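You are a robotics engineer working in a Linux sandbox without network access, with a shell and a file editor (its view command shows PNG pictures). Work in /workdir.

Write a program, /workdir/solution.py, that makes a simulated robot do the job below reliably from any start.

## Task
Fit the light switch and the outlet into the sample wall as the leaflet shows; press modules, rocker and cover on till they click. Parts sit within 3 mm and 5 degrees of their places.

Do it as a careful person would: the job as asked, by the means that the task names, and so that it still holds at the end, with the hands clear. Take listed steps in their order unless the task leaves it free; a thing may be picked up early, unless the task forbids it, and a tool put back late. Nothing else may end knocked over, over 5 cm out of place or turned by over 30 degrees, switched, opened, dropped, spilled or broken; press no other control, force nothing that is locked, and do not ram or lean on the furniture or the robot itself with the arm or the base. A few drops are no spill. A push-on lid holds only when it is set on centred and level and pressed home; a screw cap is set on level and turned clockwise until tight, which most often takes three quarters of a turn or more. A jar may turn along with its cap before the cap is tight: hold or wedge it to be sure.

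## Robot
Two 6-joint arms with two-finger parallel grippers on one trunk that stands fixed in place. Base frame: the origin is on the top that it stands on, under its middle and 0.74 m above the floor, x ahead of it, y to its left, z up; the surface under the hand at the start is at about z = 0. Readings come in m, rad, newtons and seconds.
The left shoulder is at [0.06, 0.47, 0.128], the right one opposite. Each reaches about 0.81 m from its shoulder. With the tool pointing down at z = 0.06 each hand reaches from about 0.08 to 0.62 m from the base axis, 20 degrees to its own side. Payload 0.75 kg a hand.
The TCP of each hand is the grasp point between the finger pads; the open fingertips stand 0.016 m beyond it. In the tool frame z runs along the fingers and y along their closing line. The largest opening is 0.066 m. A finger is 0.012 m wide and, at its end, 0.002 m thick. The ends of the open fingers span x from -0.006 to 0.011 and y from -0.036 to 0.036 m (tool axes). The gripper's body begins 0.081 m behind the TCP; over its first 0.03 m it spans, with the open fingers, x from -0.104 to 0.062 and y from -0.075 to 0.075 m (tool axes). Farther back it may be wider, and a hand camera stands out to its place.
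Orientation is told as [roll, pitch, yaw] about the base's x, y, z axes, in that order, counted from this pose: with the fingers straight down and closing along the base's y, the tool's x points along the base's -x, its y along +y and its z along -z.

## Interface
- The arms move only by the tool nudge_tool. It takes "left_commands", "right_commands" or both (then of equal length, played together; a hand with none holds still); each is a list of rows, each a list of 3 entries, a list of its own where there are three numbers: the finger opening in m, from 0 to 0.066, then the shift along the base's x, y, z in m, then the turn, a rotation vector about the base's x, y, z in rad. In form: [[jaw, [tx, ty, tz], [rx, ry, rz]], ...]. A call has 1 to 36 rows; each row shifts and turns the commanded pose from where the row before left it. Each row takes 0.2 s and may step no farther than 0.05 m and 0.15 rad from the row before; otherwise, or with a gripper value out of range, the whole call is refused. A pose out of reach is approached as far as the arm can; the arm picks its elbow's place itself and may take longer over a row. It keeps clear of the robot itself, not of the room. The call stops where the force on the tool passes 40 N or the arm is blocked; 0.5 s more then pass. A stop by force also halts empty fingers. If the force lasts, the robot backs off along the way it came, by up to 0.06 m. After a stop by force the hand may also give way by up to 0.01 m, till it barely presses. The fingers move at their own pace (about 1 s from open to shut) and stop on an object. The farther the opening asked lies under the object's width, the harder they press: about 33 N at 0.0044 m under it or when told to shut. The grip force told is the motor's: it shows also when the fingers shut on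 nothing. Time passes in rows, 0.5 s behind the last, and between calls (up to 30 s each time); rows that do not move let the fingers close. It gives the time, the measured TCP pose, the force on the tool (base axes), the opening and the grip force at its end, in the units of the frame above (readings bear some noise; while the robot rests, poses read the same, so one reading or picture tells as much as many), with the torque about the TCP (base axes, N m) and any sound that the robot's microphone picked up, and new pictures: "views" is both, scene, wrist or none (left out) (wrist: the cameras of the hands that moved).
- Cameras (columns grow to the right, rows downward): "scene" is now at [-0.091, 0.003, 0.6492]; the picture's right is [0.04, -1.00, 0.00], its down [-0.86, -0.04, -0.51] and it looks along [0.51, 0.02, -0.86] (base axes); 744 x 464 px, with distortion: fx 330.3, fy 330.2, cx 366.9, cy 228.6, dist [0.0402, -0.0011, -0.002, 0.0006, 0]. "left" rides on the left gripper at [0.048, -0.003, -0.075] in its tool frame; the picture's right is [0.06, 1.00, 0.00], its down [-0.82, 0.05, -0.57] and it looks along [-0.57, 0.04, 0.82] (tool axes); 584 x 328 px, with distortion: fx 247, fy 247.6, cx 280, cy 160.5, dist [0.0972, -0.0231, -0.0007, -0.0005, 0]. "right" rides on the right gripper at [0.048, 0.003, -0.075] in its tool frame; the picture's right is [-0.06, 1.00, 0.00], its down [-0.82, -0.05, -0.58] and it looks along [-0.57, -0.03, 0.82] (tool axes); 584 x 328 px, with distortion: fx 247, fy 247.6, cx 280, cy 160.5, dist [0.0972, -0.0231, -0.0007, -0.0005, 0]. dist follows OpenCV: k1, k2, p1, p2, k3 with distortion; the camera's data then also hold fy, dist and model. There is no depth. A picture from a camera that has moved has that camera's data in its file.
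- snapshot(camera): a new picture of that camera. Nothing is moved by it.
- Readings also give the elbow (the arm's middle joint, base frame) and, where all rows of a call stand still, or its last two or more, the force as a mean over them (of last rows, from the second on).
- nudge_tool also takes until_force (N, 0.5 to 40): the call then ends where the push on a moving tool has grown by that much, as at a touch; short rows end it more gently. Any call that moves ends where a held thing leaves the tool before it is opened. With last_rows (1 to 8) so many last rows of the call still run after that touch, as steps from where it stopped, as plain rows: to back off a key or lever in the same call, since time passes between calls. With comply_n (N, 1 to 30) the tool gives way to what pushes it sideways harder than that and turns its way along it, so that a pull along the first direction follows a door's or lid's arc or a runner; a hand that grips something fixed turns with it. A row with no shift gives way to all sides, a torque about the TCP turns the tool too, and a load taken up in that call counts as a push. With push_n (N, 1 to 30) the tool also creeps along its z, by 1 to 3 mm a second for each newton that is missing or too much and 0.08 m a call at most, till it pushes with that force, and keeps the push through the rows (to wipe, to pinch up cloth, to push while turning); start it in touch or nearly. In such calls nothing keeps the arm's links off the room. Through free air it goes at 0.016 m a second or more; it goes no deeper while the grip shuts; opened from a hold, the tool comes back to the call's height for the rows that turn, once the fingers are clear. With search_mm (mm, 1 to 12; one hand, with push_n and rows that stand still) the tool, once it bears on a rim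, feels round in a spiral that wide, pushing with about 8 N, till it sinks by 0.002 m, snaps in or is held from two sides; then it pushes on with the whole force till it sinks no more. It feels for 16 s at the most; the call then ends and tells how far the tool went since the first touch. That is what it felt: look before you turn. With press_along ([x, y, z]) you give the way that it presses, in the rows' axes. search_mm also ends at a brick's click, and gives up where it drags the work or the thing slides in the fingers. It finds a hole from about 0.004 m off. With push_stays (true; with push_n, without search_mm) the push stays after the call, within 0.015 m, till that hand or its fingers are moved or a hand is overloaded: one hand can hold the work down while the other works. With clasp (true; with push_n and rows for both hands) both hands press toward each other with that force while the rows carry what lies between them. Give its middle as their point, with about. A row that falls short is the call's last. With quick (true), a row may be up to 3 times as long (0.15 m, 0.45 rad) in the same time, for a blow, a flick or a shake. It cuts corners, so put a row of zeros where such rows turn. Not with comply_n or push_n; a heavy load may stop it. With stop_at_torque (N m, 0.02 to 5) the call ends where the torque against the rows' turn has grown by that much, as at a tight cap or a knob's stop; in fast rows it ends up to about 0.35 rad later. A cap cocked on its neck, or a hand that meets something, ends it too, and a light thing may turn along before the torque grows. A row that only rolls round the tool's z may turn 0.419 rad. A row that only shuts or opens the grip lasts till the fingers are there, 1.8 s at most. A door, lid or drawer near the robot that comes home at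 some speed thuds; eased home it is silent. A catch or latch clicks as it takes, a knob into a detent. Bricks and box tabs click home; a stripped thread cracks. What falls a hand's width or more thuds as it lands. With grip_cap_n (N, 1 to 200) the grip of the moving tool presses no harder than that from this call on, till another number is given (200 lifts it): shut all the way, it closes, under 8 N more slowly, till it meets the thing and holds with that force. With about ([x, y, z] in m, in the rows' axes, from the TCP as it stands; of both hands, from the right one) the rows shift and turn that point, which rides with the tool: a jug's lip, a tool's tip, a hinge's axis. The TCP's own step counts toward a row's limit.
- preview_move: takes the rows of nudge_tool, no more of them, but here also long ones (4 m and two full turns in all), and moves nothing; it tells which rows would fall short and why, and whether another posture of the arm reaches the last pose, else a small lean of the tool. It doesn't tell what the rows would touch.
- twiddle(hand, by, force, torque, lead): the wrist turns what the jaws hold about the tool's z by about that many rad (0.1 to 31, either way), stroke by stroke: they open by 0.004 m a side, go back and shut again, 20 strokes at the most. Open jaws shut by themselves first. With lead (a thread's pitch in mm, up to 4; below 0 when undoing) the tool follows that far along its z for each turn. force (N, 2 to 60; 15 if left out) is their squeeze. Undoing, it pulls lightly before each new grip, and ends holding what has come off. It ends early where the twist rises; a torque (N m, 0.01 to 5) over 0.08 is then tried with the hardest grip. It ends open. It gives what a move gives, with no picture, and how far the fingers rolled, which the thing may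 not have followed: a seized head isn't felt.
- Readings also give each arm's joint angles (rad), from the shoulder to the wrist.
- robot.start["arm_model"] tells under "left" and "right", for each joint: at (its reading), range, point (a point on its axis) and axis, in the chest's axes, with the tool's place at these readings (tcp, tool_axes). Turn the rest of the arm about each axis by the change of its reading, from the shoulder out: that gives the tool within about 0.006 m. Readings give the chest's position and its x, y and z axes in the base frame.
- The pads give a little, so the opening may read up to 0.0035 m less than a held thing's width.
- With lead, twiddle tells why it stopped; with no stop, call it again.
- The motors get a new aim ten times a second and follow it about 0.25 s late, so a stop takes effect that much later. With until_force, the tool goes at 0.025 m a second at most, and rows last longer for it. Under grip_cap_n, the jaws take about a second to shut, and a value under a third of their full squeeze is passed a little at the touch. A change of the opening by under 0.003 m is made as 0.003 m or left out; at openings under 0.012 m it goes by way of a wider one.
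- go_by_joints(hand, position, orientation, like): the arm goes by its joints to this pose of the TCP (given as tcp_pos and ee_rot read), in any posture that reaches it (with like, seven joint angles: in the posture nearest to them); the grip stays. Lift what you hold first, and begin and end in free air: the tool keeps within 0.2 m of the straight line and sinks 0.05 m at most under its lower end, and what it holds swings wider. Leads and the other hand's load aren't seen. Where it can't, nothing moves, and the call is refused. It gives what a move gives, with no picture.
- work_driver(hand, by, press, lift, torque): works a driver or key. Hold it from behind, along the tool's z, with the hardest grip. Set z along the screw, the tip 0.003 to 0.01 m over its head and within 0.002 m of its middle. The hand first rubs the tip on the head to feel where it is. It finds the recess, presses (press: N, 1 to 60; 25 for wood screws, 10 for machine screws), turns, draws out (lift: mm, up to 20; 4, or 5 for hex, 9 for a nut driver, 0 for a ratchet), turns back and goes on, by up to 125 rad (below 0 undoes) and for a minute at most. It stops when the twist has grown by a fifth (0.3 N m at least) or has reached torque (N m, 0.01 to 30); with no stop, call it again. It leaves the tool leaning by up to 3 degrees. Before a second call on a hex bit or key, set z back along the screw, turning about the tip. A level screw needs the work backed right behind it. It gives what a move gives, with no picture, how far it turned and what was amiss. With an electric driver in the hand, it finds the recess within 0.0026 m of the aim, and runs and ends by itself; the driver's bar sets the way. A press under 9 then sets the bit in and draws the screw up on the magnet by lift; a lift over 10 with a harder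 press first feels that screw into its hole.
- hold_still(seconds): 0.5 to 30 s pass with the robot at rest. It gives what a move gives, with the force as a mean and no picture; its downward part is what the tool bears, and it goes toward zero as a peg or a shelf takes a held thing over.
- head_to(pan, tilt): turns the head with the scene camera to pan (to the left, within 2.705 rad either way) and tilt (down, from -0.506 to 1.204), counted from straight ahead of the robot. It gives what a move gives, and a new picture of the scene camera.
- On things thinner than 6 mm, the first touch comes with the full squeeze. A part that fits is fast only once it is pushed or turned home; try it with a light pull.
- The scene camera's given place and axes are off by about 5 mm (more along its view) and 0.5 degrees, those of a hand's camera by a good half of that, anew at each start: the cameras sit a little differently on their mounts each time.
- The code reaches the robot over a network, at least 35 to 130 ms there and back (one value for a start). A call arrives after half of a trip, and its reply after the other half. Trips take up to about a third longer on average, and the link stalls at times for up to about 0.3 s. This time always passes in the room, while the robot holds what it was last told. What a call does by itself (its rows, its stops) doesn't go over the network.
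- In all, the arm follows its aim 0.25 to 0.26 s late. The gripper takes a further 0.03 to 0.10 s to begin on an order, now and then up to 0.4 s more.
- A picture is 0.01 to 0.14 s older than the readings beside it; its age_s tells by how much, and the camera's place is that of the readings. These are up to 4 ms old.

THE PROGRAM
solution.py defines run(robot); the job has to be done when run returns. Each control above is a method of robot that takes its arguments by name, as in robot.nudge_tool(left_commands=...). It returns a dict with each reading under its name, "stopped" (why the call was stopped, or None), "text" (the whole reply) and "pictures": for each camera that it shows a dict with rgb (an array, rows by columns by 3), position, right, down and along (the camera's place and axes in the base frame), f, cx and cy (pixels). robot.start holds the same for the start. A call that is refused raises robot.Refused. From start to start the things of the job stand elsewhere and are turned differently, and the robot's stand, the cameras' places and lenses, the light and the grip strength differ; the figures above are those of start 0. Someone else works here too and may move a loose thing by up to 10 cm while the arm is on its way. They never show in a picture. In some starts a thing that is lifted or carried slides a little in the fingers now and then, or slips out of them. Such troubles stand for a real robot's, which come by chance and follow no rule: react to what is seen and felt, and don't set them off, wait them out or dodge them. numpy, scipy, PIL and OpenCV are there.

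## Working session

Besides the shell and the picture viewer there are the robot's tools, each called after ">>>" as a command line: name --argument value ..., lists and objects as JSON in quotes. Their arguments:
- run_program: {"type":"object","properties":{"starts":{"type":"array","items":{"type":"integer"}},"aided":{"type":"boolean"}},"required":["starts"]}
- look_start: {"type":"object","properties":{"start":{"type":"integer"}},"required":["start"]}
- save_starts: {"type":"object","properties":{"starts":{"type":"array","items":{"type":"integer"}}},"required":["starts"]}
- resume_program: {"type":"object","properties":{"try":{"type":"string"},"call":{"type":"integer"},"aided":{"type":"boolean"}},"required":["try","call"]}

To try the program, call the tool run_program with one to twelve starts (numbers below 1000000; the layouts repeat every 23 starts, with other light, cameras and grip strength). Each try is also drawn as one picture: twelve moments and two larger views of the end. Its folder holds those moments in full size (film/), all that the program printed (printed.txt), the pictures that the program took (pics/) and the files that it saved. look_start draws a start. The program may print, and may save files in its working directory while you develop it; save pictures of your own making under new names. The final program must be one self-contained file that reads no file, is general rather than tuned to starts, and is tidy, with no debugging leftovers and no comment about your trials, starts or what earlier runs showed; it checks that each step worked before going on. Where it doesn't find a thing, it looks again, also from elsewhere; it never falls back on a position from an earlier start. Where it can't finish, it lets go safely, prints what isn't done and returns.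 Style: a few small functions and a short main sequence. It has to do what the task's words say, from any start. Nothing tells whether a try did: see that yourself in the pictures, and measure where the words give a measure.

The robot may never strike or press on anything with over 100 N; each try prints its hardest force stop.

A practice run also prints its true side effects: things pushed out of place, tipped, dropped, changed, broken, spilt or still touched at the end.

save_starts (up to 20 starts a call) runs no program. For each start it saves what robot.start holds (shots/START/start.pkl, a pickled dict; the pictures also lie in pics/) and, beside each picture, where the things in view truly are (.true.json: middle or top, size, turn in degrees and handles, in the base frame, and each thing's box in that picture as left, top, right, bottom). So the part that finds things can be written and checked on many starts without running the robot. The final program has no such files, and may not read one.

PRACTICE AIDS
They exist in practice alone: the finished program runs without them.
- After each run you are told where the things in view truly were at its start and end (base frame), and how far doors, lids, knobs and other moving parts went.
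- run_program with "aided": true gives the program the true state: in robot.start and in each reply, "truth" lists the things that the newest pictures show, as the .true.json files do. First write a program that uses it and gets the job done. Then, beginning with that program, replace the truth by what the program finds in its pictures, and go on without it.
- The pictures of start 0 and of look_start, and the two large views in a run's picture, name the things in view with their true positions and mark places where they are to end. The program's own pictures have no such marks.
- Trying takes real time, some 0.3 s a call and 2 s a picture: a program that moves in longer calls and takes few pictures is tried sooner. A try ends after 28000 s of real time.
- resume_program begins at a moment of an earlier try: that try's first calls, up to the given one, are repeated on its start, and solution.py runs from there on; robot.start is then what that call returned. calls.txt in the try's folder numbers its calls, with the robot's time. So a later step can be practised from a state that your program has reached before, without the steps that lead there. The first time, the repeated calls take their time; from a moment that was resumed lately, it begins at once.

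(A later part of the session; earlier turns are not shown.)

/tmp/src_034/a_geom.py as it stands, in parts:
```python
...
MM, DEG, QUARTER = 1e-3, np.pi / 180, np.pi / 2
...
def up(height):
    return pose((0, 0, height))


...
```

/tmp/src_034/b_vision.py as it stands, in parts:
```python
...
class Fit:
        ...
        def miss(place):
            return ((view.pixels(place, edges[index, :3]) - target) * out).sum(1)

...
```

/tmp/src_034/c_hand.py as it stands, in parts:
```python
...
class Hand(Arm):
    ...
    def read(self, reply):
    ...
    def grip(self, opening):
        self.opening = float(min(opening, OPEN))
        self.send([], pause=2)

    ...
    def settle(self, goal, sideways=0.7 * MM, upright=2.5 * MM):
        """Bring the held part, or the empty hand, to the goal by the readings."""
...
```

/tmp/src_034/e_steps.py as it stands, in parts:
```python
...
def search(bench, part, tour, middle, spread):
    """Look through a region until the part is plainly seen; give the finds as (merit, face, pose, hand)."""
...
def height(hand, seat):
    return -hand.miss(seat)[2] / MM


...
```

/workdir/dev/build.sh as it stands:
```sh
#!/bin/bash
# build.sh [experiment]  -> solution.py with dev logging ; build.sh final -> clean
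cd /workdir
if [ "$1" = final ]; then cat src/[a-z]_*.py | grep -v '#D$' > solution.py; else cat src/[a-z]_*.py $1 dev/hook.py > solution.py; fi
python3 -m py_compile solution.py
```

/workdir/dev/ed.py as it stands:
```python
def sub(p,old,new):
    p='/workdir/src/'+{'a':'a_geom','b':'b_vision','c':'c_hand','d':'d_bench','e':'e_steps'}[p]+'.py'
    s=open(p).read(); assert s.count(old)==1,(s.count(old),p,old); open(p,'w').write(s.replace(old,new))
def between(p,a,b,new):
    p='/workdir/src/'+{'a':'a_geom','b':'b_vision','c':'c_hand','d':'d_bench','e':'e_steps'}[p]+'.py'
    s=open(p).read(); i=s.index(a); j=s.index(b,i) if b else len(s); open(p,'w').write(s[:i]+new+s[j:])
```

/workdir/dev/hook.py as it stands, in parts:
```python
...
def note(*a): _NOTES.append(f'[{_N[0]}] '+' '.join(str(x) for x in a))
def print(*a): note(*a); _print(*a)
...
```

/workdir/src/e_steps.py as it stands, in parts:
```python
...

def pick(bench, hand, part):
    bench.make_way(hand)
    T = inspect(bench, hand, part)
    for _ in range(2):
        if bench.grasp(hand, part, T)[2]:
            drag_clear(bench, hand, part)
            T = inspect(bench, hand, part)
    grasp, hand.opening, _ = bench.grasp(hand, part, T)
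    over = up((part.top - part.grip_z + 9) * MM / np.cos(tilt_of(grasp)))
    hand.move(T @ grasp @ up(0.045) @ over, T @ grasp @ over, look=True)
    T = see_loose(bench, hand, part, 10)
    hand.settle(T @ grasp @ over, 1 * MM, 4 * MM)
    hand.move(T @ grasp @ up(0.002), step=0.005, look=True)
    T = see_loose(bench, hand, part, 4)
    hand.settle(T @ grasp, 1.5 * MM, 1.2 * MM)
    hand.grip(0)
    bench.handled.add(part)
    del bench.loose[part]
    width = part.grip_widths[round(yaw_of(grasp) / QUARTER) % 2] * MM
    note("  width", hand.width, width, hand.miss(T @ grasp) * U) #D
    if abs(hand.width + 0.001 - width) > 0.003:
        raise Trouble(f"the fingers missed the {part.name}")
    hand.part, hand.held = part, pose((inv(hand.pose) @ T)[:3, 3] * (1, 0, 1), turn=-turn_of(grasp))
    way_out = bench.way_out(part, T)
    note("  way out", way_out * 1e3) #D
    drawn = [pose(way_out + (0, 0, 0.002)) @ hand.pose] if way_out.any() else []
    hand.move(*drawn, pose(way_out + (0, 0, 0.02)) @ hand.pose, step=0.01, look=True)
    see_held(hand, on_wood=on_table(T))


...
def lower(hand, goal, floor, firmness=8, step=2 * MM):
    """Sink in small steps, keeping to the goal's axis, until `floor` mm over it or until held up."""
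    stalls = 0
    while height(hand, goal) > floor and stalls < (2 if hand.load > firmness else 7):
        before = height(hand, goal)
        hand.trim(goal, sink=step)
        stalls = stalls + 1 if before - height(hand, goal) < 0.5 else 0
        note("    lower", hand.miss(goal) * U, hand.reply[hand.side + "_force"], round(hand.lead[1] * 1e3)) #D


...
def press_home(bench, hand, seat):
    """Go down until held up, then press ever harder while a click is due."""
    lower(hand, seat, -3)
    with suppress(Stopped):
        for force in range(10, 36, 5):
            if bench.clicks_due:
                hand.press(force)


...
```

```bash
cd /workdir && grep -A32 "force on the tool" runs/034_start43/notes.txt | tail -22 | cut -c1-160; grep -B14 -A3 "force on the tool" runs/026_start20/notes.txt | cut -c1-160; echo; echo snaps; grep -h -B2 "snap" runs/034_*/notes.txt runs/026_*/notes.txt | grep -v "^--" | awk '/press/{last=$0} /lower/{last="lower"} /snap/{print last}' | awk '{print $3}' | sort | uniq -c
```

```text
[13]     lower [-0.11  1.33 -2.5  -0.3   0.16  0.12] [-4.6, 11.4, 1.1] 15
[13]     lower [-0.11  1.43 -2.5  -0.3   0.16  0.12] [-3.7, 6.6, 5.8] 18
[13]     lower [-0.11  1.43 -2.5  -0.3   0.16  0.12] [-0.2, -1.2, 7.9] 22
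[13]     lower [-0.03  1.4  -2.41 -0.42  0.28 -0.05] [-2.2, 3.9, 7.2] 25
[13]     lower [ 0.07  1.38 -2.41 -0.48  0.28 -0.1 ] [-4.3, 6.9, 7.5] 28
[13]     lower [ 0.03  1.29 -2.34 -0.82  0.04 -0.05] [-4.3, 5.9, 9.0] 24
[13]     press 15 16.7 [-2.8, 4.3, 14.9] [307.35 -16.76  64.55] [0.11 0.99 0.  ] 0
[13]   !! left snap None 113.9
[13]     press 20 21.8 [4.7, -10.8, 21.7] [307.76 -17.2   63.44] [ 0.17  0.82 -0.  ] 1
[13] FITTED switch module False [1, 0]
[13] fetch outlet module right [0.42 0.5 ] 26.2
[14]   see outlet module [(0.58, 0.04), (1.0, 1.0)] [ 6.91  2.45  2.71 -0.39 -0.94 93.86]
[15]   see outlet module [(0.89, 0.98)] [-1.58 -0.2  -0.4   0.64  0.1   0.91]
[15]     settle 2 [ 0.53 -0.53  2.71 -0.01 -0.22  0.16]
[16]   see outlet module [(0.87, 0.91)] [-0.39  0.18 -0.18  0.11 -0.12  0.1 ]
[16]     settle 2 [ 0.25  1.26 -0.07  0.03  0.07 -0.01]
[16]   width 0.0472 0.048 [ 0.45 -1.69 -0.16 -0.15  0.09  0.  ]
[16]   way out [-0.  0. -0.]
[17]   held 0.84 [ 6.46  0.    0.17  0.13 -0.08  0.04] [  5.03   0.   -28.38]
[18]   held 0.91 [-1.2  -0.06 -2.49 -0.08  2.53 -0.16] [  3.83  -0.06 -30.87]
[18]   wall 0.76 185 [-1.06  1.48  1.5  -0.26 -0.32 -0.34] [0.11 0.15 0.11 0.3  0.1  0.18]
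[18]     settle 5 [-0.86 -0.21  1.43  0.12  0.26 -0.19]
[23]     settle 3 [ 0.22 -0.28  0.35  0.02  0.01  0.05]
[23]   width 0.0137 0.015 [-0.    0.8   0.07  0.32  0.09  0.11]
[23]   way out [0. 0. 0.]
[24]   held 0.86 [ 0.32  0.09  0.13  0.12 -0.08 -0.  ] [-0.34  0.09 -4.59]
[24]     lower [ 0.71 -0.89 -8.41 -1.75  0.46 -0.25] [0.8, 2.4, 3.1] -8
[24]     lower [ 0.86 -2.65 -3.03 -2.5   0.29 -0.2 ] [-1.6, 10.6, 10.7] 4
[24]     lower [ 0.72 -0.84 -2.81 -2.15  0.4  -0.14] [-0.4, 8.4, 16.0] 14
[24]     lower [ 0.29  0.8  -2.3  -1.75  0.51 -0.14] [-2.1, 10.0, 18.6] 21
[24]     lower [ 0.18  1.09 -2.3  -1.75  0.51 -0.03] [-1.6, 8.1, 21.6] 28
[24]     lower [-0.03  1.91 -1.4  -1.69  0.57 -0.02] [-3.6, 12.8, 24.1] 33
[24]     lower [-0.08  1.95 -1.29 -1.87  0.68  0.09] [-1.2, 4.9, 26.7] 39
[24]     lower [-0.02  1.81  0.32 -1.92  0.8   0.32] [-1.6, 9.9, 28.1] 45
[24]     lower [ 0.08  1.8   1.42 -2.26  0.8   0.26] [-2.7, 16.1, 29.2] 48
[24]     lower [ 0.11  1.94  2.01 -2.44  0.69  0.15] [-3.3, 15.0, 32.6] 52
[24]   !! left None stopped in row 1 (left hand): the force on the tool passed its limit at 40 N (the readings are from after the stop); the commanded pose is n
[24] Trouble: stopped in row 1 (left hand): the force on the tool passed its limit at 40 N (the readings are from after the stop); the commanded pose is now the
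[24]     lower [ -0.14  -1.24 -17.36  -0.67  -0.24  -0.03] [0.1, 2.8, 0.8] 5
[24]     lower [ -0.14  -0.78 -13.76  -0.78  -0.24  -0.03] [-0.6, 0.9, 2.6] 8
[24]     lower [-0.34 -0.3  -9.06 -0.84 -0.24 -0.03] [-1.0, 1.2, 1.8] 7

snaps
     14 
     37 15
     38 20
      1 25
```

```bash
cd /workdir && sed -n '/fetch rocker/,/does not go/p' runs/034_start30/notes.txt | head -130 | cut -c1-170
```

```text
[24] fetch rocker left [0.57 0.51] 181.1
[25]   see rocker [(1.0, 1.0), (0.61, 0.0)] [-4.17  0.81 -0.55  0.59 -0.48  0.64]
[25]     lower [-0.67 -3.31 -8.02 -3.24 -0.1  -0.36] [-2.9, 5.1, 0.5] -12
[25]     lower [ 1.26 -2.45 -0.26 -3.29 -0.74  0.2 ] [-5.0, 7.5, 5.1] -2
[25]     lower [ 1.18 -2.14 -0.06 -3.23 -0.83  0.26] [-7.7, 13.1, 12.3] 9
[25]     lower [ 0.15 -0.27  0.27 -2.99 -0.68  0.2 ] [-1.6, 3.9, 16.5] 7
[25]   dragged 0.03 [-17.51  11.27   0.34  -2.27  -0.39   1.33] [-11.9, 11.5, 11.4]
[26]   see rocker [(1.0, 1.0), (0.66, 0.0)] [ -8.3  -13.84  -0.25  -0.18  -0.48  -0.74]
[27]   see rocker [(1.0, 1.0)] [ 0.2  -0.19  0.43 -0.    0.34 -0.02]
[27]     settle 2 [ 0.34 -0.64  0.64  0.01  0.05 -0.23]
[28]   see rocker [(1.0, 1.0)] [-0.27 -0.02  0.05  0.04  0.29 -0.02]
[28]     settle 1 [ 0.27  1.09 -0.19  0.28  0.12 -0.25]
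[28]   width 0.0541 0.055 [ 1.77  0.21  3.03 -0.15 -0.32  0.27]
[28]   way out [0. 0. 0.]
[29]   held 1.0 [-0.19  0.1  -0.    0.23 -0.06  0.01] [-1.9   0.1  -1.46]
[30]   held 0.97 [-0.06  0.    0.09  0.02  0.04  0.  ] [-1.96  0.1  -1.37]
[30]   wall 0.91 289 [ 1.32  0.83  0.06  0.24 -0.32  0.  ] [0.14 0.06 0.13 0.12 0.08 0.05]
[30]     settle 3 [ 0.25 -1.1   1.48 -0.22 -0.22 -0.22]
[31]   held 1.0 [ 0.04 -0.02 -0.08 -0.09 -0.05  0.03] [-1.92  0.08 -1.45]
[31]   wall 0.93 316 [-0.15  0.03 -0.19  0.07  0.04 -0.13] [0.14 0.05 0.1  0.09 0.06 0.05]
[31]     off [ 0.13 -0.92  1.33  0.01 -0.27 -0.39]
[31]     settle 5 [ 0.09 -0.09  0.84  0.13 -0.38  0.12]
[31]     lower [  0.01   0.23 -14.65   0.19  -0.38   0.01] [-2.3, 4.6, 1.5] 10
[31]     lower [ -0.19  -1.34 -12.73  -0.39  -0.38   0.01] [-4.2, 6.6, -0.9] 10
[31]     lower [ -0.57  -0.57 -10.24  -0.5   -0.44   0.  ] [-2.9, 6.2, 0.2] 7
[31]     lower [-0.55 -0.24 -9.43 -0.39 -0.5  -0.06] [-4.2, 10.2, -0.5] 11
[31]     wiggle [-1.09 -0.64  8.94] [ 3.57 -2.69  0.55] [-0.71 -0.71  0.  ] [-4.5, 7.5, 2.3] 11
[31]     wiggle [-1.09 -0.75  8.94] [ 3.62 -2.69  0.38] [-0.71 -0.71  0.  ] [-5.7, 9.1, 5.8] 13
[31]     wiggle [-1.11 -0.76  8.83] [ 3.56 -2.64  0.38] [-0.71 -0.71  0.  ] [-5.0, 6.1, 9.2] 17
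[31]     wiggle [-1.11 -0.73  8.84] [ 3.68 -2.64  0.38] [-0.71 -0.71  0.  ] [-7.2, 8.6, 13.1] 19
[31] CAUGHT rocker [-0.74  1.1  -8.84 -2.59 -3.71 -0.38]
[31]     settle 2 [ 0.71  0.06 -1.03  0.29  0.31 -0.02]
[32]   held 1.0 [-0.01 -0.01 -0.02 -0.04 -0.01 -0.02] [-1.93  0.07 -1.47]
[32]   wall 0.93 319 [ 0.73 -0.5   0.35  0.16  0.03 -0.25] [0.12 0.04 0.09 0.09 0.06 0.04]
[32]     off [ 1.73 -0.47 -0.53  0.58  0.3  -0.24]
[32]     settle 1 [-0.14 -0.25 -0.72  0.63  0.82 -0.11]
[32]     lower [ -0.04  -0.25 -16.72   0.63   0.82  -0.11] [3.4, -7.5, 0.6] 11
[32]     lower [  0.31  -1.23 -16.66   0.35   0.7   -0.17] [-0.7, 0.8, -0.4] 15
[32]     lower [  0.27  -0.17 -16.43   0.57   0.82  -0.16] [-1.3, 2.3, 0.7] 19
[32]     lower [ -0.16   0.85 -16.18   0.97   0.94  -0.16] [-0.3, 1.7, 1.3] 24
[32]     lower [  0.55  -0.31 -14.44   0.47   0.59   0.57] [-2.0, 6.7, 1.0] 24
[32]     lower [  0.29   0.19 -13.34   0.46   0.59   0.23] [-2.0, 4.8, 0.8] 25
[32]     lower [ -0.2    0.77 -10.46   0.35   0.7   -0.11] [-2.0, 4.6, 1.6] 23
[32]     lower [-0.43  0.22 -9.38  0.17  0.81 -0.16] [0.8, 1.0, 2.0] 26
[32]     wiggle [-0.56 -0.09  7.92] [ 2.31 -2.36  0.06] [-0.71 -0.71  0.  ] [0.2, -1.6, 7.4] 26
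[32]     wiggle [-0.53 -0.15  7.83] [ 2.08 -2.47  0.05] [-0.71 -0.71  0.  ] [-4.8, 8.6, 4.6] 28
[32]     wiggle [-0.62 -0.15  7.84] [ 2.08 -2.53  0.05] [-0.71 -0.71  0.  ] [-3.6, 4.0, 9.2] 30
[32]     wiggle [-0.63 -0.12  7.83] [ 2.19 -2.47  0.05] [-0.71 -0.71  0.  ] [-5.4, 5.3, 10.6] 33
[32] CAUGHT rocker [-0.13  0.63 -7.83 -2.45 -2.22 -0.05]
[32]     settle 2 [0.77 0.3  0.   0.12 0.01 0.09]
[33]   held 1.0 [-0.    0.   -0.   -0.02  0.    0.  ] [-1.94  0.07 -1.47]
[33]   wall 0.93 322 [ 0.07  0.2  -0.18  0.16  0.08  0.07] [0.12 0.04 0.08 0.09 0.06 0.04]
[33]     off [0.82 0.24 0.24 0.29 0.08 0.1 ]
[33]     settle 3 [0.29 0.39 0.16 0.46 0.19 0.1 ]
[33]     lower [ -0.79  -0.68 -15.86   0.23   0.48   0.12] [0.7, -0.1, 0.3] 13
[33]     lower [ -0.86  -0.67 -15.86   0.22   0.59  -0.39] [-3.4, 8.2, -0.4] 18
[33]     lower [  0.04   1.48 -15.5    0.74   0.25  -0.41] [-0.2, -1.5, 0.3] 21
[33]     lower [ -0.02   1.2  -14.13   0.51   0.19   0.22] [-1.3, 1.2, 2.5] 21
[33]     lower [ -0.71  -1.09 -11.62  -0.17   0.19   0.1 ] [-2.0, 4.4, 1.2] 21
[33]     lower [ -0.03  -0.14 -10.8    0.    -0.04  -0.02] [-1.3, 2.1, 1.7] 23
[33]     lower [-0.26  0.52 -9.47  0.23  0.08 -0.02] [0.2, -1.5, 3.5] 27
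[33]     wiggle [ 0.17 -0.09  8.58] [ 3.05 -2.82  0.19] [-0.71 -0.71  0.  ] [-5.5, 10.1, 3.5] 24
[33]     wiggle [-0.08 -0.18  8.46] [ 3.05 -2.65  0.24] [-0.71 -0.71  0.  ] [-3.8, 5.0, 7.3] 28
[33]     wiggle [-0.19 -0.06  8.45] [ 3.11 -2.59  0.3 ] [-0.71 -0.71  0.  ] [-4.4, 1.9, 11.7] 31
[33] CAUGHT rocker [-0.06  0.19 -8.45 -2.55 -3.14 -0.3 ]
[33]     settle 1 [-0.25 -0.61 -1.29  0.12 -0.21 -0.26]
[34]   held 1.0 [-0.01 -0.    0.01 -0.03  0.02 -0.03] [-1.95  0.07 -1.46]
[34]   wall 0.93 321 [-0.43  0.03  0.03 -0.06 -0.13  0.03] [0.12 0.04 0.1  0.1  0.07 0.04]
[34]     off [-0.26 -0.47 -1.52  0.04 -0.37 -0.08]
[34]     settle 0 [-0.26 -0.47 -1.52  0.04 -0.37 -0.08]
[34]     lower [ -0.28  -0.24 -17.5    0.15  -0.31  -0.02] [2.1, -4.5, 1.8] 12
[34]     lower [  0.74  -0.68 -17.73  -0.02  -0.71  -0.1 ] [-3.2, 7.0, -0.5] 15
[34]     lower [  0.61   0.16 -17.6    0.15  -0.59  -0.1 ] [-1.0, 4.0, 1.5] 19
[34]     lower [ -0.63   1.14 -16.56   0.44  -0.3    0.32] [0.5, -0.1, 2.1] 22
[34]     lower [ -0.11   0.02 -14.12   0.04  -0.36   0.32] [1.1, -2.2, 3.0] 24
[34]     lower [ 1.16 -2.89 -9.97 -1.05 -1.    0.39] [-3.3, 8.3, -0.9] 18
[34]     lower [ 0.64 -0.97 -8.91 -0.65 -0.77  0.01] [-2.0, 5.5, -0.2] 20
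[34]     wiggle [-0.63  1.27  8.12] [ 3.37 -2.97  0.07] [-0.71 -0.71  0.  ] [0.4, 1.0, 5.5] 22
[34]     wiggle [-0.73  1.19  8.12] [ 3.48 -2.97  0.02] [-0.71 -0.71  0.  ] [-4.1, 5.8, 6.9] 24
[34]     wiggle [-0.67  1.13  7.9 ] [ 3.6  -2.85  0.08] [-0.71 -0.71  0.  ] [-3.8, 5.4, 10.7] 27
[34] CAUGHT rocker [ 1.12  0.68 -7.9  -2.81 -3.63 -0.08]
[34]     settle 1 [-0.18 -0.04 -2.1   0.15 -0.08  0.22]
[35]   held 1.0 [ 0.01  0.    0.01  0.02 -0.18  0.01] [-1.93  0.07 -1.44]
[35]   wall 0.93 321 [ 0.27 -0.07  0.31  0.01 -0.01 -0.06] [0.12 0.04 0.09 0.09 0.06 0.05]
[35]     off [ 0.23 -0.2  -1.89  0.35 -0.06  0.14]
[35]     settle 0 [ 0.23 -0.2  -1.89  0.35 -0.06  0.14]
[35]     lower [  0.5   -0.65 -17.71   0.17   0.05   0.09] [0.9, -1.1, 0.7] 11
[35]     lower [  0.7   -0.55 -17.51   0.17   0.05   0.09] [0.3, 0.8, -0.5] 15
[35]     lower [  0.38  -0.   -17.29   0.34   0.11   0.09] [1.4, 0.7, 2.0] 19
[35]     lower [  0.06   1.18 -16.55   0.63   0.22  -0.02] [2.1, -2.0, 2.1] 23
[35]     lower [  0.04  -0.29 -14.08   0.4    0.34  -0.07] [3.0, -2.8, 3.1] 28
[35]     lower [  0.48  -0.3  -12.99   0.34   0.22  -0.13] [0.0, 1.4, 1.0] 30
[35]     lower [ -0.3    0.1  -12.09   0.34   0.45  -0.06] [1.0, -2.1, 2.8] 32
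[35]     lower [ 0.81 -1.8  -8.28 -0.34  0.1  -0.14] [-1.7, 5.6, 1.4] 30
[35]     wiggle [-0.57 -0.4   7.76] [ 2.5  -2.48  0.  ] [-0.71 -0.71  0.  ] [-0.7, 0.0, 6.2] 29
[35]     wiggle [-0.55 -0.38  7.77] [ 2.55 -2.54  0.01] [-0.71 -0.71  0.  ] [-2.4, 3.5, 9.1] 31
[35]     wiggle [-0.55 -0.38  7.67] [ 2.55 -2.54  0.01] [-0.71 -0.71  0.  ] [-6.8, 10.6, 7.3] 34
[35]     wiggle [-0.55 -0.38  7.67] [ 2.55 -2.54  0.01] [-0.71 -0.71  0.  ] [-6.0, 8.4, 12.5] 37
[35] CAUGHT rocker [-0.39  0.55 -7.67 -2.51 -2.58 -0.01]
[35] Trouble: the rocker does not go into its opening
[35] fetch rocker left [0.56 0.51] 357.6
[36]   see rocker [(1.0, 1.0), (0.72, 0.0)] [-1.38 -0.81  0.42 -0.52  0.16  0.39]
[37]   see rocker [(1.0, 1.0)] [-0.4  -0.6  -0.   -0.15 -0.09 -0.22]
[37]     settle 2 [ 0.51 -0.7   2.61 -0.47  0.1   0.1 ]
[38]   see rocker [(1.0, 1.0)] [0.05 0.04 0.02 0.16 0.01 0.03]
[38]     settle 6 [ 0.2   0.18  2.51 -0.08 -0.    0.25]
[38]   width 0.0541 0.055 [0.65 0.71 2.23 0.09 0.17 0.36]
[38]   way out [-0. -0. -0.]
[39]   held 1.0 [-0.37  0.03  0.25 -0.44 -0.03  0.02] [ 0.28  0.03 -2.03]
[40]   held 0.9 [-0.    0.03 -0.01  0.12  0.25  0.05] [ 0.27  0.07 -2.04]
[40]   wall 0.87 163 [-1.1  -1.2  -0.54 -0.63  0.52  0.08] [0.17 0.06 0.12 0.12 0.17 0.09]
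[40]     settle 1 [-0.09 -0.23  0.18  0.09  0.02  0.32]
[41]   held 0.92 [-0.07 -0.2   0.89 -2.21 -1.69 -0.29] [ 0.2  -0.14 -1.15]
[41]   wall 0.84 135 [-0.21  0.24  0.1   0.07 -0.05  0.02] [0.1  0.08 0.09 0.12 0.12 0.13]
[41]     off [-0.5   0.33 -0.66  2.37  1.66  0.61]
[41]     settle 7 [ 0.52  0.14 -0.03 -0.68 -0.55 -0.11]
[41]     lower [ -0.28   0.99 -11.24  -0.85  -0.56  -0.09] [-4.1, 6.6, 0.9] 1
[41]     lower [ -0.51   1.31 -10.72  -0.8   -0.44  -0.1 ] [-3.1, 3.9, 5.5] 11
[41]     lower [ -0.58   1.35 -10.74  -0.97  -0.56   0.03] [-4.6, 8.0, 5.1] 12
[41]     lower [ -0.58   1.33 -10.74  -0.97  -0.56   0.14] [-3.4, 5.6, 5.7] 16
[41]     wiggle [-0.37  0.61 10.56] [ 3.77 -3.92 -0.02] [-0.71 -0.71  0.  ] [-0.6, -2.4, 13.0] 17
[41] CAUGHT rocker [  0.6    0.38 -10.56  -3.87  -3.82   0.02]
[41]     settle 3 [-0.7   0.02  0.74  0.28 -0.07 -0.18]
[42]   held 1.0 [ 0.01  0.11 -0.67  0.94  1.15  0.17] [ 0.21 -0.03 -1.82]
[42]   wall 0.83 135 [-0.46  0.14  0.42 -0.38 -0.24  0.16] [0.12 0.07 0.15 0.13 0.14 0.13]
[42]     off [-1.2   0.2   1.37 -1.04 -1.46 -0.24]
[42]     settle 1 [ 0.34 -0.47  0.5  -0.2  -0.25 -0.  ]
[42]     lower [  0.64  -0.55 -12.46  -0.15   0.1   -0.06] [1.4, -2.1, -0.7] 12
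[42]     lower [  0.97  -1.3  -12.58  -0.32  -0.02  -0.05] [0.9, -0.7, 0.2] 16
[42]     lower [  0.87  -0.87 -12.58  -0.21  -0.02  -0.06] [-2.4, 6.6, 0.2] 20
```

```bash
cd /workdir && python3 - <<'EOF'
import re,glob,numpy as np,collections
R=collections.defaultdict(list)
for f in sorted(glob.glob('runs/034_*/notes.txt')+glob.glob('runs/026_*/notes.txt')):
    L=open(f).read().split('\n'); part=None
    for i,l in enumerate(L):
        if m:=re.search(r'fetch (\w+)',l): part=m[1]
        if '  width' in l:
            v=lambda s:np.array(re.findall(r'\[([^\]]*)\]',s)[-1].split(),float)
            k=max(j for j in range(i) if 'settle' in L[j]); n=int(L[k].split()[2])
            caught=0
            for l2 in L[i+1:]:
                if '  width' in l2: break
                caught+='CAUGHT' in l2
            R[part].append((v(L[k])[2],v(l)[2],n,caught))
for p,r in R.items():
    r=np.array(r); print(p,len(r),'settle z',r[:,0].mean().round(2),r[:,0].std().round(2),'after',r[:,1].mean().round(2),r[:,1].std().round(2),'attempts',np.bincount(r[:,2].astype(int)))
    print('   ',' '.join(f"{a[1]:.1f}{'*'*int(a[3])}" for a in r[np.argsort(r[:,1])]))
EOF
```

```text
switch 26 settle z 0.06 0.46 after 0.17 0.34 attempts [ 3 13  7  2  1]
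    -0.5 -0.3 -0.2 -0.2 -0.1 -0.1 -0.1 -0.1 -0.0 -0.0 0.0 0.1 0.1 0.1 0.1 0.2 0.2 0.3 0.4 0.4 0.5 0.6 0.6 0.7 0.8 0.8
outlet 27 settle z 0.18 0.41 after 0.28 0.36 attempts [ 1 19  6  1]
    -0.5 -0.4 -0.3 -0.2 -0.0 -0.0 -0.0 0.0 0.0 0.2 0.2 0.2 0.2 0.2 0.3 0.4 0.5 0.5 0.5 0.6 0.6 0.6 0.6 0.6 0.7 0.8 0.9
frame 40 settle z 0.15 0.66 after 0.47 0.75 attempts [ 7 18  1  7  4  2  1]
    -1.0 -0.8 -0.8 -0.6 -0.5 -0.3 -0.2 -0.1 -0.1 -0.0 0.1 0.1 0.1 0.2 0.2 0.3 0.3 0.3 0.3 0.4 0.4 0.4 0.5 0.5 0.5 0.6 0.7 0.7 0.9 0.9 0.9 1.2 1.2 1.2 1.2 1.6 1.9 1.9 1.9 1.9
rocker 42 settle z -7.67 16.31 after -7.48 16.13 attempts [ 6 12  1  4  3  2 11  3]
    -43.0 -40.8 -40.7 -40.7 -40.4 -40.4 -40.3 -39.1 -2.1 -1.1 -1.1 -0.8 -0.5 -0.2 -0.2 -0.1 -0.1 0.0 0.1 0.1 0.2 0.2 0.3 0.3 0.3 0.3 0.3 0.4 0.4 0.6 0.6 0.6* 0.6 0.8 0.9 0.9* 0.9 1.0 1.2 1.4 2.2***** 3.0*****
cover 32 settle z -12.06 21.14 after -11.89 21.01 attempts [ 2 12  4  0  4  2  2  0  6]
    -51.2 -50.1 -48.6 -48.6 -47.3 -46.9 -46.8 -46.5 -1.0* -0.8 -0.7 -0.6 -0.5 -0.3 -0.3* -0.1 0.1* 0.3 0.3 0.3 0.3 0.5 0.6 0.6** 0.6 0.6 0.7 0.7 0.8 0.8 0.9* 1.5*
```

```bash
cd /workdir/dev && python3 - <<'EOF'
from ed import *
sub('e','''def pick(bench, hand, part):
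''','''def close_at(hand, goal):
    """Shut the fingers at the goal; where they have sunk too deep by then, take hold anew."""
    opening = hand.opening
    for lift in (0, 1, 2):
        if lift:
            hand.grip(opening)
        hand.settle(goal @ up(lift * MM), 1.5 * MM, 1.2 * MM)
        hand.grip(0)
        if hand.miss(goal)[2] < 1.8 * MM:
            break
        note("  REGRIP", hand.miss(goal) * U) #D


def pick(bench, hand, part):
''')
sub('e','''    hand.settle(T @ grasp, 1.5 * MM, 1.2 * MM)
    hand.grip(0)
''','''    close_at(hand, T @ grasp)
''')
sub('e','''    while height(hand, goal) > floor and stalls < (2 if hand.load > firmness else 7):
''','''    while height(hand, goal) > floor and hand.load < firmness + 12 and stalls < (2 if hand.load > firmness else 7):
''')
sub('e','''        for force in range(10, 36, 5):
''','''        for force in range(10, 26 if hand.part else 36, 5):
''')
EOF
cd ..; sed -i 's/Trouble\\|CAUGHT/Trouble\\|REGRIP\\|CAUGHT/; s/\\|!! .\* None \[a-z\]/\\|force on the\\|blocked/' dev/sum.sh; sed -i 's/| cut -c1-/| grep -v "^\\[[0-9]*\\]   !!.*left the\\|Trouble: stopped.*left the" | cut -c1-/' dev/sum.sh; cat dev/sum.sh; dev/build.sh
```

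```text
#!/bin/bash
# sum.sh RUN -> short account of each try
for d in /workdir/runs/$1_*; do echo "== $(basename $d) $(grep -c '^' $d/calls.txt) calls $(tail -1 $d/calls.txt | cut -d' ' -f2)s $(tail -1 $d/notes.txt | cut -d' ' -f2-)"; grep -h "Trouble\|REGRIP\|CAUGHT\|DROPPED\|force on the\|blocked\|pop\|thud\|Not fitted\|Error" $d/notes.txt $( [ -s $d/notes.txt ] || echo $d/printed.txt) | grep -v "^\[[0-9]*\]   !!.*left the\|Trouble: stopped.*left the" | cut -c1-${W:-130}; done
```

>>> run_program --starts '[33,34,36,37,38,39,40,41,42,44,45,53]'

```text
start 33: the program ran to its end; ended at 376 s after 276 calls; force stops 0; side effects: none; picture: runs/035_start33/film.png
truly, at the start (base frame, m): double frame middle [0.173, 0.213, 0.005], turned -11.0 degrees; switch module middle [0.362, 0.189, 0.018], turned -26.0 degrees; outlet module middle [0.358, -0.374, 0.018], turned -149.0 degrees; switch rocker middle [0.301, -0.272, 0.005], turned -11.0 degrees; outlet cover middle [0.206, -0.28, 0.01], turned -21.0 degrees; switch and outlet leaflet middle [0.58, -0.146, 0.133], turned -90.0 degrees
truly, at the end (base frame, m): double frame middle [0.3, -0.05, 0.059], turned 90.0 degrees; switch rocker middle [0.3, -0.014, 0.062], turned 90.0 degrees; outlet cover middle [0.3, -0.085, 0.057], turned 90.0 degrees; new cartridge middle [0.25, -0.64, 0.032], turned -90.0 degrees; switch and outlet leaflet middle [0.58, -0.146, 0.133], turned -90.0 degrees
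All parts are fitted and home.

start 34: the program ran to its end; ended at 543 s after 418 calls; force stops 0; side effects: none; picture: runs/035_start34/film.png
truly, at the start (base frame, m): double frame middle [0.127, 0.25, 0.005], turned 90.0 degrees; switch module middle [0.282, 0.218, 0.018], turned -115.0 degrees; outlet module middle [0.313, -0.296, 0.018], turned 165.0 degrees; switch rocker middle [0.107, -0.313, 0.005], turned -91.0 degrees; outlet cover middle [0.171, -0.229, 0.01], turned 119.0 degrees; switch and outlet leaflet middle [0.471, -0.033, 0.133], turned -91.0 degrees; new cartridge middle [0.15, -0.64, 0.032], turned -90.0 degrees
truly, at the end (base frame, m): double frame middle [0.2, -0.05, 0.059], turned 90.0 degrees; switch module middle [0.2, -0.014, 0.044], turned -90.0 degrees; outlet module middle [0.2, -0.085, 0.044], turned 90.0 degrees; switch rocker middle [0.2, -0.014, 0.062], turned -90.0 degrees; outlet cover middle [0.2, -0.085, 0.057], turned 90.0 degrees; new cartridge middle [0.15, -0.64, 0.032], turned -90.0 degrees; switch and outlet leaflet middle [0.471, -0.033, 0.133], turned -91.0 degrees
Trouble: stopped in row 1 (right hand): the held thing left the tool; the commanded pose is now the measured one
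Trouble: the cover does not go into its opening
All parts are fitted and home.

start 36: the program ran to its end; ended at 527 s after 325 calls; force stops 0; side effects: none; picture: runs/035_start36/film.png
truly, at the start (base frame, m): double frame middle [0.165, 0.176, 0.005], turned 113.0 degrees; switch module middle [0.367, 0.202, 0.018], turned 17.0 degrees; outlet module middle [0.343, -0.358, 0.018], turned 107.0 degrees; switch rocker middle [0.313, -0.232, 0.005], turned 179.0 degrees; outlet cover middle [0.201, -0.279, 0.01], turned -59.0 degrees; switch and outlet leaflet middle [0.538, -0.121, 0.133], turned -96.0 degrees; new cartridge middle [0.25, -0.64, 0.032], turned -90.0 degrees
truly, at the end (base frame, m): double frame middle [0.3, -0.05, 0.059], turned -90.0 degrees; switch rocker middle [0.3, -0.014, 0.062], turned 89.0 degrees; outlet cover middle [0.3, -0.085, 0.057], turned -90.0 degrees; new cartridge middle [0.25, -0.64, 0.032], turned -90.0 degrees; switch and outlet leaflet middle [0.538, -0.121, 0.133], turned -96.0 degrees
Trouble: stopped in row 11 (left hand): the held thing left the tool; the commanded pose is now the measured one
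Trouble: the switch module is not where it was seen
Trouble: stopped in row 1 (left hand): the held thing left the tool; the commanded pose is now the measured one
All parts are fitted and home.

start 37: the program ran to its end; ended at 559 s after 440 calls; force stops 0; side effects: none; picture: runs/035_start37/film.png
truly, at the start (base frame, m): double frame middle [0.153, 0.237, 0.005], turned -88.0 degrees; switch module middle [0.347, 0.149, 0.018], turned -114.0 degrees; outlet module middle [0.203, -0.244, 0.018], turned 34.0 degrees; switch rocker middle [0.116, -0.031, 0.005], turned 80.0 degrees; outlet cover middle [0.372, -0.371, 0.01], turned 61.0 degrees; switch and outlet leaflet middle [0.567, 0.004, 0.133], turned -90.0 degrees
truly, at the end (base frame, m): double frame middle [0.3, -0.05, 0.059], turned -90.0 degrees; switch rocker middle [0.3, -0.014, 0.062], turned 91.0 degrees; outlet cover middle [0.3, -0.085, 0.057], turned 90.0 degrees; new cartridge middle [0.25, -0.64, 0.032], turned -90.0 degrees
Trouble: the switch module is not where it was seen
Trouble: the rocker does not go into its opening
All parts are fitted and home.

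start 38: the program ran to its end; ended at 980 s after 665 calls; force stops 0; side effects: none; picture: runs/035_start38/film.png
truly, at the start (base frame, m): double frame middle [0.273, 0.478, 0.005], turned -21.0 degrees; switch module middle [0.419, 0.459, 0.018], turned 163.0 degrees; outlet module middle [0.259, -0.182, 0.018], turned 87.0 degrees; switch rocker middle [0.345, -0.082, 0.005], turned -118.0 degrees; outlet cover middle [0.137, -0.15, 0.01], turned -74.0 degrees; switch and outlet leaflet middle [0.557, 0.126, 0.133], turned -94.0 degrees
truly, at the end (base frame, m): double frame middle [0.3, 0.15, 0.059], turned -90.0 degrees; switch rocker middle [0.3, 0.186, 0.062], turned -90.0 degrees; outlet cover middle [0.3, 0.115, 0.057], turned -89.0 degrees; new cartridge middle [0.25, -0.44, 0.032], turned -90.0 degrees; mixer tap leaflet middle [0.559, -0.65, 0.133], turned -90.0 degrees; switch and outlet leaflet middle [0.557, 0.126, 0.133], turned -94.0 degrees
Trouble: the wall is not seen from the hand
Trouble: the wall is not seen from the hand
Trouble: the wall is not seen from the hand
Trouble: the wall is not seen from the hand
Trouble: the outlet module is not where it was seen
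Trouble: the fingers missed the outlet module
Trouble: the wall is not seen from the hand
Trouble: stopped in row 12 (right hand): the held thing left the tool; the commanded pose is now the measured one
Trouble: the cover is not where it was seen
Trouble: the cover does not go into its opening
Trouble: stopped in row 9 (left hand): the held thing left the tool; the commanded pose is now the measured one
All parts are fitted and home.

start 39: the program ran to its end; ended at 600 s after 471 calls; force stops 0; side effects: none; picture: runs/035_start39/film.png
truly, at the start (base frame, m): double frame middle [0.204, 0.328, 0.005], turned 84.0 degrees; switch module middle [0.388, 0.261, 0.018], turned -75.0 degrees; outlet module middle [0.346, -0.213, 0.018], turned -137.0 degrees; switch rocker middle [0.134, -0.192, 0.005], turned -11.0 degrees; outlet cover middle [0.216, -0.331, 0.01], turned -71.0 degrees; switch and outlet leaflet middle [0.555, 0.054, 0.133], turned -90.0 degrees; new cartridge middle [0.25, -0.54, 0.032], turned -90.0 degrees
truly, at the end (base frame, m): double frame middle [0.3, 0.05, 0.059], turned 90.0 degrees; switch rocker middle [0.3, 0.086, 0.062], turned -90.0 degrees; outlet cover middle [0.3, 0.015, 0.057], turned -90.0 degrees; new cartridge middle [0.25, -0.54, 0.032], turned -90.0 degrees
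Trouble: the cover does not go into its opening
All parts are fitted and home.

start 40: the program ran to its end; ended at 448 s after 335 calls; force stops 0; side effects: none; picture: runs/035_start40/film.png
truly, at the start (base frame, m): double frame middle [0.253, 0.274, 0.005], turned 113.0 degrees; switch module middle [0.141, 0.105, 0.018], turned 66.0 degrees; outlet module middle [0.397, -0.23, 0.018], turned -107.0 degrees; switch rocker middle [0.158, -0.118, 0.005], turned -164.0 degrees; outlet cover middle [0.035, -0.269, 0.01], turned 149.0 degrees; switch and outlet leaflet middle [0.581, 0.018, 0.133], turned -91.0 degrees; new cartridge middle [0.25, -0.64, 0.032], turned -90.0 degrees
truly, at the end (base frame, m): double frame middle [0.3, -0.05, 0.059], turned 90.0 degrees; switch rocker middle [0.3, -0.014, 0.062], turned -90.0 degrees; outlet cover middle [0.3, -0.085, 0.057], turned 90.0 degrees; new cartridge middle [0.25, -0.64, 0.032], turned -90.0 degrees
Trouble: stopped in row 9 (left hand): the held thing left the tool; the commanded pose is now the measured one
All parts are fitted and home.

start 41: the program ran to its end; ended at 509 s after 458 calls; force stops 1, the hardest at 40 N; side effects: none; picture: runs/035_start41/film.png
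truly, at the start (base frame, m): double frame middle [0.264, 0.383, 0.005], turned 158.0 degrees; switch module middle [0.168, 0.235, 0.018], turned 76.0 degrees; outlet module middle [0.094, 0.094, 0.018], turned -70.0 degrees; switch rocker middle [0.146, -0.204, 0.005], turned -101.0 degrees; outlet cover middle [0.333, -0.136, 0.01], turned 114.0 degrees; new cartridge middle [0.2, -0.54, 0.032], turned -90.0 degrees; mixer tap leaflet middle [0.509, -0.75, 0.133], turned -90.0 degrees; switch and outlet leaflet middle [0.513, 0.051, 0.133], turned -94.0 degrees
truly, at the end (base frame, m): double frame middle [0.264, 0.383, 0.005], turned 158.0 degrees; switch module middle [0.25, 0.086, 0.044], turned 90.0 degrees; outlet module middle [0.113, 0.088, 0.018], turned -92.0 degrees; switch rocker middle [0.146, -0.204, 0.005], turned -101.0 degrees; outlet cover middle [0.333, -0.136, 0.01], turned 114.0 degrees; new cartridge middle [0.2, -0.54, 0.032], turned -90.0 degrees; mixer tap leaflet middle [0.509, -0.75, 0.133], turned -90.0 degrees
Trouble: the wall is not seen from the hand
Trouble: the wall is not seen from the hand
Trouble: the wall is not seen from the hand
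Trouble: the wall is not seen from the hand
Trouble: the wall is not seen from the hand
Trouble: the wall is not seen from the hand
Trouble: the wall is not seen from the hand
Trouble: the wall is not seen from the hand
Trouble: the wall is not seen from the hand
Trouble: the wall is not seen from the hand
Trouble: the wall is not seen from the hand
Trouble: the wall is not seen from the hand
Trouble: stopped in row 2 (left hand): the force on the tool passed its limit at 40 N (the readings are from after the stop); the commanded pose is now the measured one
Not fitted or not clicked home: outlet module, frame, rocker, cover

start 42: the program ran to its end; ended at 400 s after 312 calls; force stops 1, the hardest at 44 N; side effects: none; picture: runs/035_start42/film.png
truly, at the start (base frame, m): double frame middle [0.123, 0.175, 0.005], turned 100.0 degrees; switch module middle [0.365, 0.157, 0.018], turned -125.0 degrees; outlet module middle [0.338, -0.249, 0.018], turned -90.0 degrees; switch rocker middle [0.228, -0.236, 0.005], turned -115.0 degrees; outlet cover middle [0.077, -0.231, 0.01], turned 34.0 degrees; switch and outlet leaflet middle [0.547, 0.082, 0.133], turned -92.0 degrees; new cartridge middle [0.25, -0.64, 0.032], turned -90.0 degrees
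truly, at the end (base frame, m): double frame middle [0.3, -0.05, 0.059], turned 90.0 degrees; outlet module middle [0.3, -0.085, 0.044], turned -90.0 degrees; switch rocker middle [0.3, -0.014, 0.062], turned -90.0 degrees; outlet cover middle [0.3, -0.085, 0.057], turned 91.0 degrees; new cartridge middle [0.25, -0.64, 0.032], turned -90.0 degrees; switch and outlet leaflet middle [0.547, 0.082, 0.133], turned -92.0 degrees
Trouble: the outlet module is not where it was seen
Trouble: stopped in row 3 (right hand): the force on the tool passed its limit at 44 N (the readings are from after the stop); the commanded pose is now the measured one
All parts are fitted and home.

start 44: the program ran to its end; ended at 334 s after 258 calls; force stops 0; side effects: none; picture: runs/035_start44/film.png
truly, at the start (base frame, m): double frame middle [0.255, 0.307, 0.005], turned 110.0 degrees; switch module middle [0.394, 0.191, 0.018], turned -29.0 degrees; outlet module middle [0.305, -0.235, 0.018], turned -155.0 degrees; switch rocker middle [0.316, -0.36, 0.005], turned 81.0 degrees; outlet cover middle [0.385, -0.443, 0.01], turned -27.0 degrees; switch and outlet leaflet middle [0.508, -0.125, 0.133], turned -96.0 degrees
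truly, at the end (base frame, m): double frame middle [0.3, -0.05, 0.059], turned 90.0 degrees; switch rocker middle [0.3, -0.014, 0.062], turned 90.0 degrees; outlet cover middle [0.3, -0.085, 0.057], turned 90.0 degrees; new cartridge middle [0.25, -0.64, 0.032], turned -90.0 degrees; switch and outlet leaflet middle [0.508, -0.125, 0.133], turned -96.0 degrees
All parts are fitted and home.

start 45: the program ran to its end; ended at 609 s after 362 calls; force stops 0; side effects: none; picture: runs/035_start45/film.png
truly, at the start (base frame, m): double frame middle [0.259, 0.294, 0.005], turned -73.0 degrees; switch module middle [0.386, 0.111, 0.018], turned 96.0 degrees; outlet module middle [0.384, -0.25, 0.018], turned -115.0 degrees; switch rocker middle [0.15, -0.185, 0.005], turned 68.0 degrees; outlet cover middle [0.125, -0.293, 0.01], turned -41.0 degrees; switch and outlet leaflet middle [0.557, -0.096, 0.133], turned -87.0 degrees
truly, at the end (base frame, m): double frame middle [0.3, -0.05, 0.059], turned -90.0 degrees; switch module middle [0.3, -0.015, 0.044], turned 90.0 degrees; switch rocker middle [0.3, -0.014, 0.062], turned 89.0 degrees; outlet cover middle [0.3, -0.085, 0.057], turned -91.0 degrees; new cartridge middle [0.25, -0.64, 0.032], turned -90.0 degrees; switch and outlet leaflet middle [0.557, -0.096, 0.133], turned -87.0 degrees
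Trouble: stopped in row 4 (left hand): the held thing left the tool; the commanded pose is now the measured one
Trouble: stopped in row 5 (right hand): the held thing left the tool; the commanded pose is now the measured one
Trouble: the frame is not where it was seen
All parts are fitted and home.

start 53: the program ran to its end; ended at 447 s after 312 calls; force stops 0; side effects: mixer tap leaflet was pushed out of place; picture: runs/035_start53/film.png
truly, at the start (base frame, m): double frame middle [0.356, 0.316, 0.005], turned 36.0 degrees; switch module middle [0.095, -0.075, 0.018], turned 10.0 degrees; outlet module middle [0.262, -0.223, 0.018], turned 84.0 degrees; switch rocker middle [0.351, 0.019, 0.005], turned 24.0 degrees; outlet cover middle [0.206, -0.355, 0.01], turned -56.0 degrees; switch and outlet leaflet middle [0.529, -0.058, 0.133], turned -92.0 degrees; new cartridge middle [0.2, -0.59, 0.032], turned -90.0 degrees
truly, at the end (base frame, m): double frame middle [0.25, 0.0, 0.059], turned 90.0 degrees; outlet module middle [0.25, -0.036, 0.044], turned 90.0 degrees; switch rocker middle [0.25, 0.036, 0.062], turned -90.0 degrees; outlet cover middle [0.25, -0.036, 0.057], turned -90.0 degrees; new cartridge middle [0.2, -0.59, 0.032], turned -90.0 degrees; switch and outlet leaflet middle [0.529, -0.058, 0.133], turned -92.0 degrees
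Trouble: the rocker is not where it was seen
Trouble: the rocker is not where it was seen
Trouble: the rocker is not where it was seen
Trouble: the rocker is not where it was seen
Trouble: the rocker is not where it was seen
All parts are fitted and home.
```

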